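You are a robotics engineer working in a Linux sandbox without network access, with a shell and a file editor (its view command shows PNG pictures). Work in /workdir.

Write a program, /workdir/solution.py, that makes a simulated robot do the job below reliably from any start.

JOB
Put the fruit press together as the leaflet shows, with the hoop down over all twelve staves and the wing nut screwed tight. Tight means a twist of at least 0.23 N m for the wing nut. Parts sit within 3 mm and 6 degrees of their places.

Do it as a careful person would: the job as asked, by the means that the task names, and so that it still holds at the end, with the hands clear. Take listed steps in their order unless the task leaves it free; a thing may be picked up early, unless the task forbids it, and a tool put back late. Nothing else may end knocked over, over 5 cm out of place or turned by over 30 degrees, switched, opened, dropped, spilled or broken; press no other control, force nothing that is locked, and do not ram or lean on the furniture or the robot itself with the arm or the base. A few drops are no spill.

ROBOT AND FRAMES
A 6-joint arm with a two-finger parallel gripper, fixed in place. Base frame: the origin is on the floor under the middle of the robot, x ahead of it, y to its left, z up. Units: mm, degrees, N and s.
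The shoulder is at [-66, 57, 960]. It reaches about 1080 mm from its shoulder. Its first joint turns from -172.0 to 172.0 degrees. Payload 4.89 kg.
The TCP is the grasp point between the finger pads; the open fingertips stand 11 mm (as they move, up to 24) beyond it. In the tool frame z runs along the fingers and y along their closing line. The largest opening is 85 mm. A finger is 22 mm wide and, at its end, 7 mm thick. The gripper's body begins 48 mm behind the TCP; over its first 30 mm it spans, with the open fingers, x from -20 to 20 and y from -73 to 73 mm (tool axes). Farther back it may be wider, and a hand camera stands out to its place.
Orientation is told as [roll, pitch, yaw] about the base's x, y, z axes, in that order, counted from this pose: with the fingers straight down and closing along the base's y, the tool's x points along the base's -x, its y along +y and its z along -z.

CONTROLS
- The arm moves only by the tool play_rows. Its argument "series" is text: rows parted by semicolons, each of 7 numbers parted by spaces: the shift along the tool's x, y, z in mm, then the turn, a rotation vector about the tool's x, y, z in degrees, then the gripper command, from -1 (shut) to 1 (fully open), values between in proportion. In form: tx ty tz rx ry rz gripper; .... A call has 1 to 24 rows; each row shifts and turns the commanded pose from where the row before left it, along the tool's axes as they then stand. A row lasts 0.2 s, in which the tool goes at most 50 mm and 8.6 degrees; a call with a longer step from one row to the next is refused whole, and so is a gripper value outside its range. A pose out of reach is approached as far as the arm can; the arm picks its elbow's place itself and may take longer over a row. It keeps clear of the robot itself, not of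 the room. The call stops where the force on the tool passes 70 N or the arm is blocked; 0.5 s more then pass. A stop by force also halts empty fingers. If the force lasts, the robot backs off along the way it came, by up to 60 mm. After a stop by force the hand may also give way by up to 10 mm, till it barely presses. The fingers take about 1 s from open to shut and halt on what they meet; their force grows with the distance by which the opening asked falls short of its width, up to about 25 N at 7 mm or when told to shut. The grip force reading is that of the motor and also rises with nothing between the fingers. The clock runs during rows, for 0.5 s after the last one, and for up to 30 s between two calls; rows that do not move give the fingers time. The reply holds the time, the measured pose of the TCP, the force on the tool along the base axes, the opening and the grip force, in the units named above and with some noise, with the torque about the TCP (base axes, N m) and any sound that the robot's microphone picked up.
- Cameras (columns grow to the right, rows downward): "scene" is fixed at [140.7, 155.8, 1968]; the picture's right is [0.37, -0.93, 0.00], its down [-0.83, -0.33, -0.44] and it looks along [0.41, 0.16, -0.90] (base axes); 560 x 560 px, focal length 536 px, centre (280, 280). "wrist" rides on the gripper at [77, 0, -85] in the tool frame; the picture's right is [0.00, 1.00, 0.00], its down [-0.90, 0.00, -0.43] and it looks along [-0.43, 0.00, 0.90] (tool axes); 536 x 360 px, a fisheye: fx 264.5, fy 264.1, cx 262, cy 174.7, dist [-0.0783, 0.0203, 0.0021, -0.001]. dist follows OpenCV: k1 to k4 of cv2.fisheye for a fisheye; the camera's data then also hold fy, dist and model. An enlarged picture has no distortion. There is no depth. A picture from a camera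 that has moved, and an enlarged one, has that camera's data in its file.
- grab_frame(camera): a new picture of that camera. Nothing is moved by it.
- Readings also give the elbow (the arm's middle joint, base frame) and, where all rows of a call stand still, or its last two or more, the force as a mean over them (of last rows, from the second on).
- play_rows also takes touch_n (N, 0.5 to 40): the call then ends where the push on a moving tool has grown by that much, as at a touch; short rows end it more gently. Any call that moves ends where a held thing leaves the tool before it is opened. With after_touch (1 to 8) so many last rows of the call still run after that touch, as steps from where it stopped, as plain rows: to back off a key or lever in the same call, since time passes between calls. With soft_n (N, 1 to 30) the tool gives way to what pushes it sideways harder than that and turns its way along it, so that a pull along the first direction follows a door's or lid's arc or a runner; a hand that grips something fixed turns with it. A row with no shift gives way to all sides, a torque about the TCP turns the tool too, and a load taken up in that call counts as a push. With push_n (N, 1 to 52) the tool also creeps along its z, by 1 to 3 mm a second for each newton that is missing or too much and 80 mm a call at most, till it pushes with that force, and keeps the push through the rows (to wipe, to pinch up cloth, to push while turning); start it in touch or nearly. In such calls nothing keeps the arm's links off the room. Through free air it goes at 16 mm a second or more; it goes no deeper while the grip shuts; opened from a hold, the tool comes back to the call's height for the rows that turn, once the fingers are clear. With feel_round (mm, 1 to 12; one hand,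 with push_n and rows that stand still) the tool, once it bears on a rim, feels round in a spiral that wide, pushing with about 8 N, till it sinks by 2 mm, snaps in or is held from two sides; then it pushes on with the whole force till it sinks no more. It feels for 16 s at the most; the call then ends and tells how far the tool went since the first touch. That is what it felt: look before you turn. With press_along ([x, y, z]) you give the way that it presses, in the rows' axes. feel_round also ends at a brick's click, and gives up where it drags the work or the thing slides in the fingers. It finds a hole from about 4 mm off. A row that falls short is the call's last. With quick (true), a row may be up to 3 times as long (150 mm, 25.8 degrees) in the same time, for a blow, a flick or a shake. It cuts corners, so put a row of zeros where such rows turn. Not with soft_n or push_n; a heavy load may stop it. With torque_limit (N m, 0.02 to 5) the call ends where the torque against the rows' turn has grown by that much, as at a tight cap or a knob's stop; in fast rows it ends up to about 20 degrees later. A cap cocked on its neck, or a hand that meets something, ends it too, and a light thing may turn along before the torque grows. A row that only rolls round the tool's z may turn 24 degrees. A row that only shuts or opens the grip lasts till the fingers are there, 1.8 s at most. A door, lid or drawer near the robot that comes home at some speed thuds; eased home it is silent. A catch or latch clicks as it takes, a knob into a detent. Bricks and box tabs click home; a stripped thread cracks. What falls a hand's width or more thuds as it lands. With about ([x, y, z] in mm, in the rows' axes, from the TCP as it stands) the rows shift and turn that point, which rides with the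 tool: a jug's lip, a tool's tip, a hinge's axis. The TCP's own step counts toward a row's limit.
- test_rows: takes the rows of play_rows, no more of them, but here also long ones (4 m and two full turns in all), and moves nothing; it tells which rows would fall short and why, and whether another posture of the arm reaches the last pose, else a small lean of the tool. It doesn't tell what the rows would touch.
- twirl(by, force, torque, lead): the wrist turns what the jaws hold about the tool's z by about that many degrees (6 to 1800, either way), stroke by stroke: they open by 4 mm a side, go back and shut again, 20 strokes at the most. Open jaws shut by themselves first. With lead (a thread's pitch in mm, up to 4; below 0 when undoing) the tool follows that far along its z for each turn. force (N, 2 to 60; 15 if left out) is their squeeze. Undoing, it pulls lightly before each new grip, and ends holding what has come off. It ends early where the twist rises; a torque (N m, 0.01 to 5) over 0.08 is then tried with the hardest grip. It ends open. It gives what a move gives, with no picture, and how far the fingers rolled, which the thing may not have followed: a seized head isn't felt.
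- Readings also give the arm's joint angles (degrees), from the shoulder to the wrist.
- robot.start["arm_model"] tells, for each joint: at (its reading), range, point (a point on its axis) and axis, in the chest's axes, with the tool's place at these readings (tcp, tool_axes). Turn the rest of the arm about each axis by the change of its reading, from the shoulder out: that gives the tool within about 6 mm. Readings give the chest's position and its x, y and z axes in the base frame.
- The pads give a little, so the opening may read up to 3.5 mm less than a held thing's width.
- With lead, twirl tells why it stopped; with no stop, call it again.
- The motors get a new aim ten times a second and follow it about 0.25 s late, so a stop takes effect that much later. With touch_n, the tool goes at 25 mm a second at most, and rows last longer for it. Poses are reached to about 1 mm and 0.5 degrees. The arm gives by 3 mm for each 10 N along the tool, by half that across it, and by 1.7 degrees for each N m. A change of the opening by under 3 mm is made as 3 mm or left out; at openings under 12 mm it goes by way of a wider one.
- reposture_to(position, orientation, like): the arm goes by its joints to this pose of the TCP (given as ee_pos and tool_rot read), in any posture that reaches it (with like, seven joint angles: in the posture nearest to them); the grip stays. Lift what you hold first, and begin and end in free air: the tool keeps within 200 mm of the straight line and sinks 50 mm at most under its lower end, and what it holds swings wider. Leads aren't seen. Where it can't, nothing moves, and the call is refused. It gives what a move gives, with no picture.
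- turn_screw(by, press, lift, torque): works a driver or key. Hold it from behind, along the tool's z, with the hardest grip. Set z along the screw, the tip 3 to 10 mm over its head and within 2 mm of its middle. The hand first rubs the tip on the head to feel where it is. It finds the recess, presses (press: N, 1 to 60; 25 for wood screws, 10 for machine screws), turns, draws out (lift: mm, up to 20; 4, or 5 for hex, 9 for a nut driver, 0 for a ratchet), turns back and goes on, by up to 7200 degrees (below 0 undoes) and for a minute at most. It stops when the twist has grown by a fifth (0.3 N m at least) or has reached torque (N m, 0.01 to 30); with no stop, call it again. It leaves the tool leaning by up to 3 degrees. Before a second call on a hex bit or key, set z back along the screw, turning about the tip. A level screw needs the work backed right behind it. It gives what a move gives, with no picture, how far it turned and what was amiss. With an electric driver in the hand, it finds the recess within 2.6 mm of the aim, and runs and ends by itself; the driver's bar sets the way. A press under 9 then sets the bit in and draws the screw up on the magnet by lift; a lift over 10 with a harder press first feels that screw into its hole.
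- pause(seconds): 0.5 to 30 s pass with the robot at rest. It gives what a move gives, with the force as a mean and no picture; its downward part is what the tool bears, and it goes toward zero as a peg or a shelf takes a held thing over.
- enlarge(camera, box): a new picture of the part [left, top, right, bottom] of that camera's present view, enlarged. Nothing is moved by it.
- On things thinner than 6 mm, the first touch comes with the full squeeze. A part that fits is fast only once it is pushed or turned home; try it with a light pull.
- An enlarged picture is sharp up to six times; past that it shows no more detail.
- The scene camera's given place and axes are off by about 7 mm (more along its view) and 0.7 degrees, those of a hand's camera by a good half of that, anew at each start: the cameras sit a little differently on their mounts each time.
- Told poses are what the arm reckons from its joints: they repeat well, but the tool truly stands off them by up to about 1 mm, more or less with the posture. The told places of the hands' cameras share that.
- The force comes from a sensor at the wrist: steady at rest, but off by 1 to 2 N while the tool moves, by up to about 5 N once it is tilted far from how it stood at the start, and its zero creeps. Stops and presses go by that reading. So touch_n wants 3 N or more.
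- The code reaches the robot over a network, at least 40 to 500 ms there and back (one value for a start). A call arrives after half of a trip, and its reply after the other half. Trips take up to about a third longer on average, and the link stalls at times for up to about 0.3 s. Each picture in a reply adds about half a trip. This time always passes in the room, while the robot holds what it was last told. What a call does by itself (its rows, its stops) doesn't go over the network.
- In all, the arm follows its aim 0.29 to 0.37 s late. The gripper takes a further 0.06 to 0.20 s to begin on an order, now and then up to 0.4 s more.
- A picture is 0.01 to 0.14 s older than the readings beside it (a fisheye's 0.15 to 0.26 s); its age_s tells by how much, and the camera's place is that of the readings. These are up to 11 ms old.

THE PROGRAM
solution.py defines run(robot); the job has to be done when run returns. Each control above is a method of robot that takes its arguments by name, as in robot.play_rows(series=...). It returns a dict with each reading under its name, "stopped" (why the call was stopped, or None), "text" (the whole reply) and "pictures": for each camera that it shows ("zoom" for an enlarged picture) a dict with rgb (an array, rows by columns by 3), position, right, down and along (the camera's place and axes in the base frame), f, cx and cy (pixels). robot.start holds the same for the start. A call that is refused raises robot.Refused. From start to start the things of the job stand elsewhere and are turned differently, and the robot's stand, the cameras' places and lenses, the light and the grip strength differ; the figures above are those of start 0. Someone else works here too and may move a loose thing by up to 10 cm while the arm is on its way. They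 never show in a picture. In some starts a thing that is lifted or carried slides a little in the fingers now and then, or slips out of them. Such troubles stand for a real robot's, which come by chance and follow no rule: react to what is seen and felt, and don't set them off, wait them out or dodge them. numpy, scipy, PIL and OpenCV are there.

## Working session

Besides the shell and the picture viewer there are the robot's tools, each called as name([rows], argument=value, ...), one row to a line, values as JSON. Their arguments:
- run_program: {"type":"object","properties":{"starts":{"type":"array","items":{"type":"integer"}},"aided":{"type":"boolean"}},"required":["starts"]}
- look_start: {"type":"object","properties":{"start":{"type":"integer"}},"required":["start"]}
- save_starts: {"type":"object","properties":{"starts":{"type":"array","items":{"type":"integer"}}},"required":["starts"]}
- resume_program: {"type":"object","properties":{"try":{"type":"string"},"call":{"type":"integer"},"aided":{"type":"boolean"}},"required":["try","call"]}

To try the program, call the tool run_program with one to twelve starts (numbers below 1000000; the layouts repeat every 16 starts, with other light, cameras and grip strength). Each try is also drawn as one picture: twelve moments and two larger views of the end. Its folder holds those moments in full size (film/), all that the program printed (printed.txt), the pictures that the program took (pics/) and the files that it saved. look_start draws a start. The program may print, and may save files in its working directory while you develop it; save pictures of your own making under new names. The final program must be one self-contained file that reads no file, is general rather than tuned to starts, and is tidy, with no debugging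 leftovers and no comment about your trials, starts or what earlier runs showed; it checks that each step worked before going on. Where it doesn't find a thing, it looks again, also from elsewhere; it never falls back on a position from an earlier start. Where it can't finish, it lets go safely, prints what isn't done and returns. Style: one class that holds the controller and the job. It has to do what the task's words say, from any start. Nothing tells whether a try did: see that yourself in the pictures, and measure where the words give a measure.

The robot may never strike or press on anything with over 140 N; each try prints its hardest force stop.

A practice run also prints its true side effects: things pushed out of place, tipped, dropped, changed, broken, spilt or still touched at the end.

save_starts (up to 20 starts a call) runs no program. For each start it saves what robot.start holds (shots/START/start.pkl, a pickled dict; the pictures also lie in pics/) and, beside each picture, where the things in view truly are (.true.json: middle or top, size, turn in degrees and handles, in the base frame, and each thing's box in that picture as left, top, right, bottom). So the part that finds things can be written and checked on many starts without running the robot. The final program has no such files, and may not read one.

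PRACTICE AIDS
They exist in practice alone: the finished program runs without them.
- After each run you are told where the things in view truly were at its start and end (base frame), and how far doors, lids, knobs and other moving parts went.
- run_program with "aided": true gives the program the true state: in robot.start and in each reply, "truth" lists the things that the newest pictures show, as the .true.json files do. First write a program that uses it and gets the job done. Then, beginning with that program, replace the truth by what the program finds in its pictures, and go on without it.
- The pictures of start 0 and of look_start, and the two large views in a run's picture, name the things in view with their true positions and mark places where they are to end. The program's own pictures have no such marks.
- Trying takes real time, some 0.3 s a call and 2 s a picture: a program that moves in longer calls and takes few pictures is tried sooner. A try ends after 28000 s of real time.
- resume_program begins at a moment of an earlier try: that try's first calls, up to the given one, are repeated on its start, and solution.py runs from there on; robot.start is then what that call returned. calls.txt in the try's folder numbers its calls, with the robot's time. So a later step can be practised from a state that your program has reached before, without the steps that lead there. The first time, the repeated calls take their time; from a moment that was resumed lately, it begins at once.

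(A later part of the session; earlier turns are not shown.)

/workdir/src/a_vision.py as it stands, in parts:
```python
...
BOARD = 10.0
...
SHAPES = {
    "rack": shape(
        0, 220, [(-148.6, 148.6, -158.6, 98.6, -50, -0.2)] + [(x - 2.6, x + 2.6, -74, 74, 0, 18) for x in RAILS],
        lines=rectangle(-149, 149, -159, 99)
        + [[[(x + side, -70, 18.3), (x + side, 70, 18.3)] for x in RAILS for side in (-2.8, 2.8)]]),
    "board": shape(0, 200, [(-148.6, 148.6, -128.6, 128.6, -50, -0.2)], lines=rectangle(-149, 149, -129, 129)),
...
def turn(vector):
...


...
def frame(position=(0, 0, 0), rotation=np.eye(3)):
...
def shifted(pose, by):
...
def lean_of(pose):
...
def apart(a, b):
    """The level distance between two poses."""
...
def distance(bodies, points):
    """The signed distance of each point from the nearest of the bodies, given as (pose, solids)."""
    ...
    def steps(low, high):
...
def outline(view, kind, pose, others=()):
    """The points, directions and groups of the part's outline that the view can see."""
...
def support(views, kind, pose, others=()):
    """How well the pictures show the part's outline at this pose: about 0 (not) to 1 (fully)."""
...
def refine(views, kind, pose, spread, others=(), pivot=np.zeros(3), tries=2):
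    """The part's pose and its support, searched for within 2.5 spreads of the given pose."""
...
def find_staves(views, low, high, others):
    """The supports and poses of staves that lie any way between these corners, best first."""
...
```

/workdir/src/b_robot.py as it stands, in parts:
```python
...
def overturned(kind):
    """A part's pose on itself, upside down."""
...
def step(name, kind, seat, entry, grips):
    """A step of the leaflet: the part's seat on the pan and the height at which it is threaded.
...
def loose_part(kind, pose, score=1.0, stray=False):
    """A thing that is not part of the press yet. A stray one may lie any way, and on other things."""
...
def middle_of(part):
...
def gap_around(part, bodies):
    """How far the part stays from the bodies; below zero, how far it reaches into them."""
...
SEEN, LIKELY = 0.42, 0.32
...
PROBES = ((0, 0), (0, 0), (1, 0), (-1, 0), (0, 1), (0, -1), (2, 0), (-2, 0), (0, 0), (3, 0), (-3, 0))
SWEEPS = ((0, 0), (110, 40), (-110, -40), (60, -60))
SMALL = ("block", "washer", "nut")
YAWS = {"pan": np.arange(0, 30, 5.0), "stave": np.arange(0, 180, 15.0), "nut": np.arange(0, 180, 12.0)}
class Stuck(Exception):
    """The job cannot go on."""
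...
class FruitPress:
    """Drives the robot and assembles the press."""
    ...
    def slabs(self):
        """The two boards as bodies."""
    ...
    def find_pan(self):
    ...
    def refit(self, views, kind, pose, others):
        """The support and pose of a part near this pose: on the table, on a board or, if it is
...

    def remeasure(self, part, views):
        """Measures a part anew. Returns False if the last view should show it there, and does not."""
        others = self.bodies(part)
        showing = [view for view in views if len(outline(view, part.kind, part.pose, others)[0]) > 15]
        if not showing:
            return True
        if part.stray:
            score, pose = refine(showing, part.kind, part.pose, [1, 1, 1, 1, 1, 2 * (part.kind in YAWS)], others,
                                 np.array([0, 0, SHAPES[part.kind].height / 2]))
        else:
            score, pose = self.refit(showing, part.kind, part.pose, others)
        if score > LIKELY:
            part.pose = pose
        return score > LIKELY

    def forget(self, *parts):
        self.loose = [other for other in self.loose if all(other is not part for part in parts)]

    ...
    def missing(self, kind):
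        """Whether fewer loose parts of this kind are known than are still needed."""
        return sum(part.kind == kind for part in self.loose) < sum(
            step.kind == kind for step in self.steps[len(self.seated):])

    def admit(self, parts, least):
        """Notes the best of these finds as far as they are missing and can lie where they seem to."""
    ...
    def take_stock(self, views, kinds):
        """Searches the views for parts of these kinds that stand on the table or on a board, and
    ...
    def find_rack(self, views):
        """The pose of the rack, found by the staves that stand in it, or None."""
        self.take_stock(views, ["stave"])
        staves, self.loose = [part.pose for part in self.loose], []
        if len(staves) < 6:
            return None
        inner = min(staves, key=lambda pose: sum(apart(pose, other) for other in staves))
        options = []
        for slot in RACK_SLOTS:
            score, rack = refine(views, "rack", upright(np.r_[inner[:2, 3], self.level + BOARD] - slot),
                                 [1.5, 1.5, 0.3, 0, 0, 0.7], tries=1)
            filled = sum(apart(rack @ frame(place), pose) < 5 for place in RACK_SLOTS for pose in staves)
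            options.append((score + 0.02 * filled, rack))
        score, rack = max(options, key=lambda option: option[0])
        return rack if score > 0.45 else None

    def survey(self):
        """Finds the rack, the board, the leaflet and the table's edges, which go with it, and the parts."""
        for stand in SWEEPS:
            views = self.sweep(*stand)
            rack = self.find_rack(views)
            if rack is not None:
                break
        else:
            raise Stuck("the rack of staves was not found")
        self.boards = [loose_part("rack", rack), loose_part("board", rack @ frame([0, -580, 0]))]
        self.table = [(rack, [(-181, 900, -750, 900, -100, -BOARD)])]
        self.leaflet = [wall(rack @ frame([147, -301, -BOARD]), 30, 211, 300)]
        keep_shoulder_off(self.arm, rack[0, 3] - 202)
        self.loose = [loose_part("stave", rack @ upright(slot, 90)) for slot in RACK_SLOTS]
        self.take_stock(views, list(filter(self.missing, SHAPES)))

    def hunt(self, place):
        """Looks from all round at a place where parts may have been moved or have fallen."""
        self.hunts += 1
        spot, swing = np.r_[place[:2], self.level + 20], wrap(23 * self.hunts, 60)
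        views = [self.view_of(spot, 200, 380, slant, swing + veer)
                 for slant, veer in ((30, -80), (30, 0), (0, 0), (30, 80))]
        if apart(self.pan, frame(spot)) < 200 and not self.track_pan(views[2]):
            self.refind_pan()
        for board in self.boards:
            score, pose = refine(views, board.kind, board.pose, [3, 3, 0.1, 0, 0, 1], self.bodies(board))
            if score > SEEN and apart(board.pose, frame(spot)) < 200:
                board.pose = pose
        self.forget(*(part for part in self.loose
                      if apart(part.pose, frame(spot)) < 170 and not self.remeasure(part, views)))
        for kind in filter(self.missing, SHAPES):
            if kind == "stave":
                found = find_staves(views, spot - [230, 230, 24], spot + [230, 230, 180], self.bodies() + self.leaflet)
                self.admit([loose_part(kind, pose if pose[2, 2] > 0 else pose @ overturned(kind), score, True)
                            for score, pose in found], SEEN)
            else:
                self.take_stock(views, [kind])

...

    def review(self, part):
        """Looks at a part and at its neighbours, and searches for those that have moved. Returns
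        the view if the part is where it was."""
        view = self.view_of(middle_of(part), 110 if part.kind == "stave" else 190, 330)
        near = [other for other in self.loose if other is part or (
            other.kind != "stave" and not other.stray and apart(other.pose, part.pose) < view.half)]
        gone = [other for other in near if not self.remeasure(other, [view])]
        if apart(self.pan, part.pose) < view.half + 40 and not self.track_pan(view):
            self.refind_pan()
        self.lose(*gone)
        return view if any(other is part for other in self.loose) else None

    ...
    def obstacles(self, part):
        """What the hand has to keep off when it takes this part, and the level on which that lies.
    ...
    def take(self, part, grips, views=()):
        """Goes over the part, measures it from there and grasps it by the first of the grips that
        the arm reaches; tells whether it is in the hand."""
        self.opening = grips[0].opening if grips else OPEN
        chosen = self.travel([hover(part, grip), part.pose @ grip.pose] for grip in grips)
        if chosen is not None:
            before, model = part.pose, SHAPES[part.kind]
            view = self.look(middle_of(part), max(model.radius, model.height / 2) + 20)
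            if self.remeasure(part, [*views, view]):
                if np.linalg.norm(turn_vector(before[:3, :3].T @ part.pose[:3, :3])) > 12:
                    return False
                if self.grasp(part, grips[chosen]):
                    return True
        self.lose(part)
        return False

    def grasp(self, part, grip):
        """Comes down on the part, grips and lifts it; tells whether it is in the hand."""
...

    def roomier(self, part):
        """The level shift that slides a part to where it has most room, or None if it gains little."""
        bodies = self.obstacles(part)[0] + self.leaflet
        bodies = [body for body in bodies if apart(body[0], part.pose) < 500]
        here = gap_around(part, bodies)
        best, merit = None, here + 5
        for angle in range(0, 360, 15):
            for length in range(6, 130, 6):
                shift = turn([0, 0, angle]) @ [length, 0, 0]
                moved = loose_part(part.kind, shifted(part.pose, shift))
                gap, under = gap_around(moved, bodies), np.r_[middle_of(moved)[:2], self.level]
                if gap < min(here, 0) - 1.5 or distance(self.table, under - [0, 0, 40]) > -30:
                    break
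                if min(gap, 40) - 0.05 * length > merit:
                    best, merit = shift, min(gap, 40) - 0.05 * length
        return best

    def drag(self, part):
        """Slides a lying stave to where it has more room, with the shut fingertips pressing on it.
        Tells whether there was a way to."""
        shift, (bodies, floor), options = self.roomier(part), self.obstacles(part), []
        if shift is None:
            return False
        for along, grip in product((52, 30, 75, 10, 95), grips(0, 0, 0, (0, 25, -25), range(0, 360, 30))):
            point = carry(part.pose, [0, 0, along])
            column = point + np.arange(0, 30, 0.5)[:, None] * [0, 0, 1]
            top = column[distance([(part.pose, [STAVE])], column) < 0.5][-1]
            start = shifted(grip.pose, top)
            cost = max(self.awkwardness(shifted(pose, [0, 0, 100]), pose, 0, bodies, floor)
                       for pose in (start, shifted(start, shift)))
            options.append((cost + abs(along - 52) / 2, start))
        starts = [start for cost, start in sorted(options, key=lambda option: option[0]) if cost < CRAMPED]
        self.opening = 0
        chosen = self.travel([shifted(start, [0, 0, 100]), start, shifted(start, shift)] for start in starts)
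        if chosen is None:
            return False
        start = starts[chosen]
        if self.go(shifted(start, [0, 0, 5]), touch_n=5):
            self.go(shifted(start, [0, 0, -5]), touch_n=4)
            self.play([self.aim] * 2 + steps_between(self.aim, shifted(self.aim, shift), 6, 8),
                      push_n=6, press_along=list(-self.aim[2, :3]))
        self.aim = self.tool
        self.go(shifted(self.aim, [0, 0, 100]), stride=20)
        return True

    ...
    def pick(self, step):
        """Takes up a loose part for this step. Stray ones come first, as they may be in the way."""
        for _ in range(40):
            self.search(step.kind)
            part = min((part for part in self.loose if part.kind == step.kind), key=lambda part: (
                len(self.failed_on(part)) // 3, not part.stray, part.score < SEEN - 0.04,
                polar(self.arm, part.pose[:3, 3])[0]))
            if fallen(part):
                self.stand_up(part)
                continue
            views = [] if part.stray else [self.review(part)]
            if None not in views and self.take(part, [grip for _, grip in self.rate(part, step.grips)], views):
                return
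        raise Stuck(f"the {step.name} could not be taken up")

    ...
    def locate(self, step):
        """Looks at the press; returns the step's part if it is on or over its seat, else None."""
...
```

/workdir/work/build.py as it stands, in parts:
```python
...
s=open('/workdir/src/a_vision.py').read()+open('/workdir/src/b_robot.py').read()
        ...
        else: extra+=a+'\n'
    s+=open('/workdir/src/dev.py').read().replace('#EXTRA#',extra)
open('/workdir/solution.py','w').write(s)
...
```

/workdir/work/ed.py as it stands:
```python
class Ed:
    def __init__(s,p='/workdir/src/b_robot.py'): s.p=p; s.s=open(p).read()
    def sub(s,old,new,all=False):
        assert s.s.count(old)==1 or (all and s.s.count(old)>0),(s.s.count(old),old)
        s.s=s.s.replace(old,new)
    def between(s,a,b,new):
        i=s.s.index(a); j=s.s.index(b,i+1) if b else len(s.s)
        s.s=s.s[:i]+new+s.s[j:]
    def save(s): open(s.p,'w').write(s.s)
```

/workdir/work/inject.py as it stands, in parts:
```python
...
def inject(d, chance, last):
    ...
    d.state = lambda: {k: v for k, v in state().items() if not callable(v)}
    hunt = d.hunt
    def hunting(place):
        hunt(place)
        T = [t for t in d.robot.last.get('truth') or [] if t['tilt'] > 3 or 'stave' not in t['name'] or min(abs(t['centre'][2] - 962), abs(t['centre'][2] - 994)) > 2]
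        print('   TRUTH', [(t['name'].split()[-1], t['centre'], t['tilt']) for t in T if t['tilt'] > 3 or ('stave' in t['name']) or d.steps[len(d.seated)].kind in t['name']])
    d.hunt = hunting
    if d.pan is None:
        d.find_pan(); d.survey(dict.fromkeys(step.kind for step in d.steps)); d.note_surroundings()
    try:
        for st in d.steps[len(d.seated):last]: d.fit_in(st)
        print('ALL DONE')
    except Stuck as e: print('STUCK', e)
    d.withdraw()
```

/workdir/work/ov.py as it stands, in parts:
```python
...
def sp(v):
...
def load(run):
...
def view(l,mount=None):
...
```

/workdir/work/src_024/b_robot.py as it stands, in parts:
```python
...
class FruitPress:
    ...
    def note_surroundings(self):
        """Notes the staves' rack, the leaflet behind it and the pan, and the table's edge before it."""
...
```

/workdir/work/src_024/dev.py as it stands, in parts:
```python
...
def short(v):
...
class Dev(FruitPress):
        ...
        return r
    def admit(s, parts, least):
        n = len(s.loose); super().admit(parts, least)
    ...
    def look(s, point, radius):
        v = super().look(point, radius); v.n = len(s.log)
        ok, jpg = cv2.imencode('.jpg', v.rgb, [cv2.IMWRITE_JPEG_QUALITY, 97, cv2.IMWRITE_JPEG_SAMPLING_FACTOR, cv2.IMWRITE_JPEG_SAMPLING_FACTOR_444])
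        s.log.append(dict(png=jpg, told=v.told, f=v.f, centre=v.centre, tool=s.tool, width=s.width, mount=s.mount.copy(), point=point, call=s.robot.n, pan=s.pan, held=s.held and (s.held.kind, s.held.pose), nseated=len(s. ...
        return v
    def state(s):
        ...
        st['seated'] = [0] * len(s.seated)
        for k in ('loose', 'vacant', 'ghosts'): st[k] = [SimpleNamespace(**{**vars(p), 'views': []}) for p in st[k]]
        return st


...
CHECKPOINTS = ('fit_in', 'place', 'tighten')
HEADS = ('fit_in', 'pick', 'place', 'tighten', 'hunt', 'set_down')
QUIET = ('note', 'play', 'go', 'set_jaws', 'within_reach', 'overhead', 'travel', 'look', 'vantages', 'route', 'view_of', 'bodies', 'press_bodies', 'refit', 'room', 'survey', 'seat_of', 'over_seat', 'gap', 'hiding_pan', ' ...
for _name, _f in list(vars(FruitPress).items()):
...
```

```bash
cd /workdir/work && cat > e41.py <<'E'
from ed import Ed
e=Ed()
e.between('    def remeasure','    def forget','''    def showing(self, views, part):
        """Those of the views that have enough of the part in sight."""
        return [view for view in views if len(outline(view, part.kind, part.pose, self.bodies(part))[0]) > 25]

    def remeasure(self, part, views):
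        """Measures a part anew; returns False if the views should show it there, and do not."""
        views, others = self.showing(views, part), self.bodies(part)
        if not views:
            return True
        if part.stray:
            score, pose = refine(views, part.kind, part.pose, [1, 1, 1, 1, 1, 2 * (part.kind in YAWS)], others,
                                 np.array([0, 0, SHAPES[part.kind].height / 2]))
        else:
            score, pose = self.refit(views, part.kind, part.pose, others)
        if score > LIKELY:
            part.pose = pose
        return score > LIKELY

    def known(self, kind):
        return [part for part in self.loose if part.kind == kind]

''')
e.sub('''        return sum(part.kind == kind for part in self.loose) < sum(
            step.kind == kind for step in self.steps[len(self.seated):])
''','''        return len(self.known(kind)) < sum(step.kind == kind for step in self.steps[len(self.seated):])
''')
e.between('''        for kind in filter(self.missing, SHAPES):
            if kind == "stave":''','    def review','''        if self.missing("stave"):
            found = find_staves(views, spot - [230, 230, 24], spot + [230, 230, 180], self.bodies() + self.leaflet)
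            self.admit([loose_part("stave", pose if pose[2, 2] > 0 else pose @ overturned("stave"), score, True)
                        for score, pose in found], SEEN)
        for kind in filter(self.missing, SHAPES):
            self.take_stock(views, [kind])

    def search(self, kind):
        """The known loose parts of this kind. While there is none, it hunts ever more widely."""
        for forward in (0, 110, -70):
            for place in [*self.spills[::-1], *self.pan[:3, 3] + [(forward, y, 0) for y in (200, -200, 0, 400, -400)]]:
                if self.known(kind):
                    return self.known(kind)
                self.hunt(place)
        raise Stuck(f"no {kind} was found")

''')
e.sub('''            self.search(step.kind)
            part = min((part for part in self.loose if part.kind == step.kind), key=lambda part: (
''','''            part = min(self.search(step.kind), key=lambda part: (
''')
e.sub('''SWEEPS = ((0, 0), (110, 40), (-110, -40), (60, -60))
''','')
e.sub("for stand in SWEEPS:","for stand in ((0, 0), (60, 40), (-60, -40)):")
e.sub('''            if self.remeasure(part, [*views, view]):
''','''            if self.remeasure(part, [*views, view]) and (
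                    not self.showing([view], part) or support([view], part.kind, part.pose, self.bodies(part)) > LIKELY):
''')
e.between('    def roomier','    def drag','''    def roomier(self, part):
        """The shift that slides a part over the table to where it has most room around and above
        it, or None if that gains little."""
        bodies, floor = self.obstacles(part)

        def gaps(shift):
            return [gap_around(loose_part(part.kind, shifted(part.pose, shift + [0, 0, z])), bodies + self.leaflet)
                    for z in (0, 25, 50)]

        here = gaps(np.zeros(3))
        best, merit = None, min(here) + 5
        for angle in range(0, 360, 15) if floor < self.level + BOARD + 4 else ():
            for length in range(8, 130, 8):
                shift = turn([0, 0, angle]) @ [length, 0, 0]
                there, below = gaps(shift), np.r_[(middle_of(part) + shift)[:2], self.level - 45]
                if there[0] < min(here[0], 0) - 1.5:
                    break
                if min(*there, 40) - 0.05 * length > merit and distance(self.table, below) < -35:
                    best, merit = shift, min(*there, 40) - 0.05 * length
        return best

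''')
e.save()
E
python e41.py && cat > off2.py <<'E'
from ov import *
ST=pickle.load(open('/workdir/shots/0/start.pkl','rb'))
class R: start=ST
def offline(l):
    d=FruitPress(R()); d.pan=l['pan']; d.level=l['pan'][2,3]; d.mount=l['mount']; d.tool=l['tool']; return d
def views_of(L,idx,half):
    V=[view(L[i]) for i in idx]
    for v,i in zip(V,idx): v.spot=L[i]['point']; v.half=half
    return V
if __name__=='__main__':
  for run in sys.argv[1:]:
    L=load(run); d=offline(L[13]); V=views_of(L,range(6,13),240); d.sweep=lambda *a: V
    t=time.time(); d.survey()
    print(run,sp(d.boards[0].pose),'%.0fs'%(time.time()-t),[k for k in SHAPES if d.missing(k)],' '.join(f"{p.kind[:3]}{p.score:.2f}z{p.pose[2,3]-d.level:.0f}l{lean_of(p.pose):.0f}g{gap_around(p,d.table+d.slabs()):.1f}" for p in d.loose if p.kind!='stave'))
    old=[(k,p) for k,p in L[13]['loose'] if k!='stave']
    for k,p in old:
        if not any(q.kind==k and np.linalg.norm(q.pose[:3,3]-p[:3,3])<4 for q in d.loose): print('   differs',k,sp(p))
E
(python off2.py 022_start101 022_start105 022_start111 022_start112 022_start113 022_start114 022_start115 022_start119 023_start10 023_start12 > o1.txt 2>&1 &  python off2.py 024_start202 024_start204 024_start206 024_start211 024_start215 024_start201 023_start13 023_start3 023_start4 023_start7 > o2.txt 2>&1; wait); cat o1.txt o2.txt
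```

```text
Still running in the background as job /tmp/bash_jobs.1000/ee7263bf831e (pid 3405).
```

```bash
cd /workdir/work; cat o1.txt o2.txt; ps aux | grep off2 | head; env | grep -i thread
```

```text
agent     3548  0.0  0.0   4320  2672 ?        S    04:45   0:00 grep off2
```

```bash
cd /workdir/work; cat o1.txt o2.txt
```

```text
022_start101 <402.0,553.1,910.2 y0.5 l0.0> 51s [] blo0.72z10l0g-1.0 blo0.71z10l0g-1.2 blo0.68z10l0g-1.0 nut0.67z-0l0g-1.3 hoo0.67z10l0g-0.9 was0.67z9l0g-1.4 ram0.66z10l0g-0.9 str0.59z10l0g-0.9
022_start105 <548.8,605.6,908.9 y0.7 l0.0> 52s [] was0.75z10l0g0.2 blo0.74z9l0g-0.4 blo0.74z9l0g-0.3 blo0.73z7l19g-0.4 hoo0.72z10l0g0.2 nut0.70z0l0g0.2 str0.65z9l0g-0.3 ram0.64z10l0g0.2
022_start111 <447.4,502.0,909.5 y0.7 l0.0> 58s ['nut'] blo0.69z10l0g-0.6 hoo0.67z10l0g-0.5 blo0.66z10l0g-0.6 ram0.62z10l0g-0.2 str0.61z10l0g-0.4 blo0.59z-0l0g-0.6 was0.59z-0l0g-0.5
022_start112 <604.7,554.6,908.5 y-0.0 l0.0> 59s [] blo0.78z10l0g-0.7 hoo0.76z10l0g-0.6 blo0.75z10l0g-1.0 ram0.75z10l0g-0.6 blo0.74z10l0g-1.0 was0.68z0l0g-0.8 nut0.63z10l0g-0.7 str0.63z10l0g-0.9
022_start113 <604.7,556.0,908.1 y-0.0 l0.0> 60s [] hoo0.67z10l0g0.5 blo0.66z10l0g0.6 blo0.64z10l0g0.8 blo0.63z10l0g0.8 ram0.61z10l0g0.8 was0.61z-0l0g0.3 str0.58z10l0g0.7 nut0.44z5l13g0.1
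022_start114 <504.3,655.0,909.6 y-0.0 l0.0> 62s [] hoo0.68z10l0g-0.6 blo0.68z10l0g-0.6 blo0.64z10l0g-0.4 ram0.61z10l0g-0.5 was0.58z-0l0g-1.0 str0.57z10l0g-0.2 blo0.57z0l0g-0.2 nut0.51z-0l0g-0.7
022_start115 <455.0,655.9,909.3 y0.1 l0.0> 67s [] was0.64z10l0g0.8 blo0.63z10l0g0.7 blo0.63z10l0g0.4 blo0.63z10l0g0.6 hoo0.63z10l0g0.4 nut0.58z10l0g0.6 str0.54z10l0g0.6 ram0.54z10l0g0.7
022_start119 <404.8,505.6,910.7 y-0.0 l0.0> 70s [] blo0.74z9l0g-1.4 blo0.74z10l0g-1.0 blo0.73z10l0g-1.2 hoo0.72z10l0g-0.9 ram0.71z10l0g-1.0 was0.67z-0l0g-1.1 str0.65z10l0g-0.9 nut0.64z10l0g-1.2
023_start10 <454.1,554.8,909.0 y0.0 l0.0> 62s [] was0.76z10l0g0.0 hoo0.64z10l0g-0.2 blo0.63z10l0g-0.3 blo0.59z10l0g-0.3 ram0.58z10l0g0.2 str0.56z10l0g-0.1 nut0.54z10l0g-0.0 blo0.40z6l13g-0.2
023_start12 <554.8,553.9,910.3 y-0.0 l0.0> 61s [] hoo0.69z10l0g-0.3 was0.68z9l0g-0.6 blo0.66z10l0g-0.1 blo0.66z10l0g-0.4 blo0.66z10l0g-0.0 ram0.63z10l0g-0.0 str0.61z10l0g-0.1 nut0.60z10l0g-0.0
024_start202 <453.2,555.7,908.9 y0.1 l0.0> 49s [] was0.72z10l0g-0.1 hoo0.70z10l0g0.1 blo0.65z10l0g0.1 ram0.65z11l0g0.3 blo0.63z10l0g-0.3 nut0.60z10l0g-0.2 str0.57z11l0g0.4 blo0.35z7l13g0.5
024_start204 <552.5,555.5,910.2 y0.2 l0.0> 54s [] was0.70z10l0g-0.7 blo0.69z10l0g-0.7 hoo0.69z10l0g-0.8 blo0.66z10l0g-0.7 blo0.66z10l0g-0.7 ram0.64z10l0g-0.6 str0.60z10l0g-0.6 nut0.58z10l0g-0.3
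024_start206 <492.7,495.4,909.8 y1.2 l0.0> 58s [] ram0.69z10l0g-0.1 hoo0.68z10l0g-0.6 blo0.67z10l0g-0.5 was0.67z10l0g-0.4 blo0.66z10l0g-0.1 str0.57z10l0g-0.5 blo0.56z0l0g-0.2 nut0.41z10l0g-0.2
024_start211 <455.7,653.7,910.6 y-0.1 l0.0> 60s [] hoo0.76z10l0g-1.2 blo0.73z10l0g-1.4 blo0.73z10l0g-1.5 was0.73z10l0g-1.4 blo0.73z10l0g-0.9 ram0.71z10l0g-1.3 nut0.66z10l0g-1.0 str0.63z10l0g-1.4
024_start215 <404.8,504.0,908.6 y-0.0 l0.0> 65s [] blo0.67z9l0g-1.3 blo0.66z10l0g-0.7 blo0.65z10l0g-0.5 hoo0.63z10l0g-1.0 nut0.62z10l0g-1.1 ram0.60z10l0g-0.5 was0.55z0l0g-0.9 str0.54z10l0g-0.4
024_start201 <548.4,605.6,908.9 y0.5 l0.0> 60s [] blo0.71z10l0g-0.5 nut0.70z0l0g-0.7 was0.70z10l0g-0.4 hoo0.70z10l0g-0.6 blo0.69z10l0g-0.3 blo0.69z7l19g-1.1 str0.63z10l0g-0.4 ram0.60z10l0g-0.6
023_start13 <404.6,505.1,909.0 y-0.1 l0.0> 70s [] blo0.66z10l0g-0.2 blo0.62z10l0g0.1 hoo0.62z10l0g-0.1 was0.62z-0l0g-0.4 blo0.60z10l0g0.2 ram0.57z10l0g-0.1 str0.53z10l0g0.4 nut0.42z10l0g-0.2
023_start3 <454.1,654.7,909.3 y-0.0 l0.0> 64s [] hoo0.73z10l0g-0.3 blo0.71z10l0g-0.0 blo0.71z10l0g-0.7 blo0.70z10l0g-0.0 was0.70z9l0g-0.9 ram0.67z10l0g-0.2 nut0.66z10l0g-0.6 str0.62z10l0g0.1
023_start4 <505.3,603.5,909.7 y-0.0 l0.0> 62s [] was0.72z10l0g-0.4 blo0.70z10l0g-0.5 blo0.68z10l0g-0.4 hoo0.64z10l0g-0.3 str0.62z10l0g-0.5 nut0.60z10l0g-0.1 ram0.56z10l0g-0.4 blo0.39z4l11g-1.1
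023_start7 <405.5,505.5,909.6 y0.0 l0.0> 61s [] blo0.74z10l0g-0.4 blo0.74z10l0g-0.5 hoo0.74z10l0g-0.5 ram0.69z10l0g-0.6 blo0.68z9l0g-0.8 str0.67z10l0g-0.5 nut0.66z10l0g-0.8 was0.65z0l0g-0.3
```

```bash
cd /workdir/work && cat > e42.py <<'E'
from ed import Ed
e=Ed()
e.sub("[1.5, 1.5, 0.3, 0, 0, 0.7], tries=1)","[1.5, 1.5, 0, 0, 0, 0.7], tries=1)")
e.sub("[3, 3, 0.1, 0, 0, 1]","[3, 3, 0, 0, 0, 1]")
e.sub("if score > SEEN and apart(board.pose, frame(spot)) < 200:","if score > LIKELY and apart(board.pose, frame(spot)) < 200:")
e.save()
e=Ed('/workdir/src/dev.py')
e.between("    def remeasure","    def admit",'''    def remeasure(s, part, views):
        before = part.pose; r = super().remeasure(part, views)
        if not r or part.stray or not hasattr(views[-1], 'spot'): print('  ' * s.depth + f"remeasure {part.kind} {short(before)} -> {short(part.pose)} = {r} near {support(views[-1:], part.kind, part.pose, s.bodies(part)):.2f} view{views[-1].n}")
        return r
''')
e.sub("        for k in ('loose', 'vacant', 'ghosts'): st[k] = [SimpleNamespace(**{**vars(p), 'views': []}) for p in st[k]]\n","")
e.sub("'assemble', 'note_surroundings')","'assemble', 'slabs', 'rests', 'showing', 'known', 'failed_on', 'sweep', 'lose', 'take')")
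e.sub("HEADS = ('fit_in', 'pick', 'place', 'tighten', 'hunt', 'set_down')","HEADS = ('fit_in', 'tighten', 'hunt', 'set_down')")
e.sub("loose=[(p.kind, p.pose) for p in s.loose]","loose=[(p.kind, p.pose) for p in s.loose], boards=[b.pose for b in s.boards]")
e.save()
e=Ed('inject.py')
e.sub("d.find_pan(); d.survey(dict.fromkeys(step.kind for step in d.steps)); d.note_surroundings()","d.find_pan(); d.survey()")
e.save()
E
python e42.py; cd ..
cat > work/sum.sh <<'E'
#!/bin/bash
# one-screen summary of unusual events in runs
for r in "$@"; do echo "== $r"; grep -E "DROP|STUCK|Stopped|assembled|ALL DONE|Trace|Error|left the|leant|> hunt|admit [a-z]|forget|set_down\(\) =|drag\(|grasp.*False|rate .*NONE|rate stave.*l[1-9][0-9]\.|= False near|refind_pan|locate.*None|place.*False|twist|spin|END|stopped=" runs/$r/printed.txt | sed -E "s/^ +//; s/,\[ns.*//" | grep -vE "^admit (stave<[^ ]* y[^ ]* l0.0>s0.[0-9]* ){5}|^admit .*ram.*hoop|^admit .*hoop.*ram|^#[0-9]* play_rows stopped=.*torque" | cut -c1-${W:-150} | awk '{k=$0; sub(/^#[0-9]+ /,"",k); if(k!=p) print; p=k}' | head -${N:-40}; done
E
chmod +x work/sum.sh; python work/build.py dev
```

```text
(no output)
```

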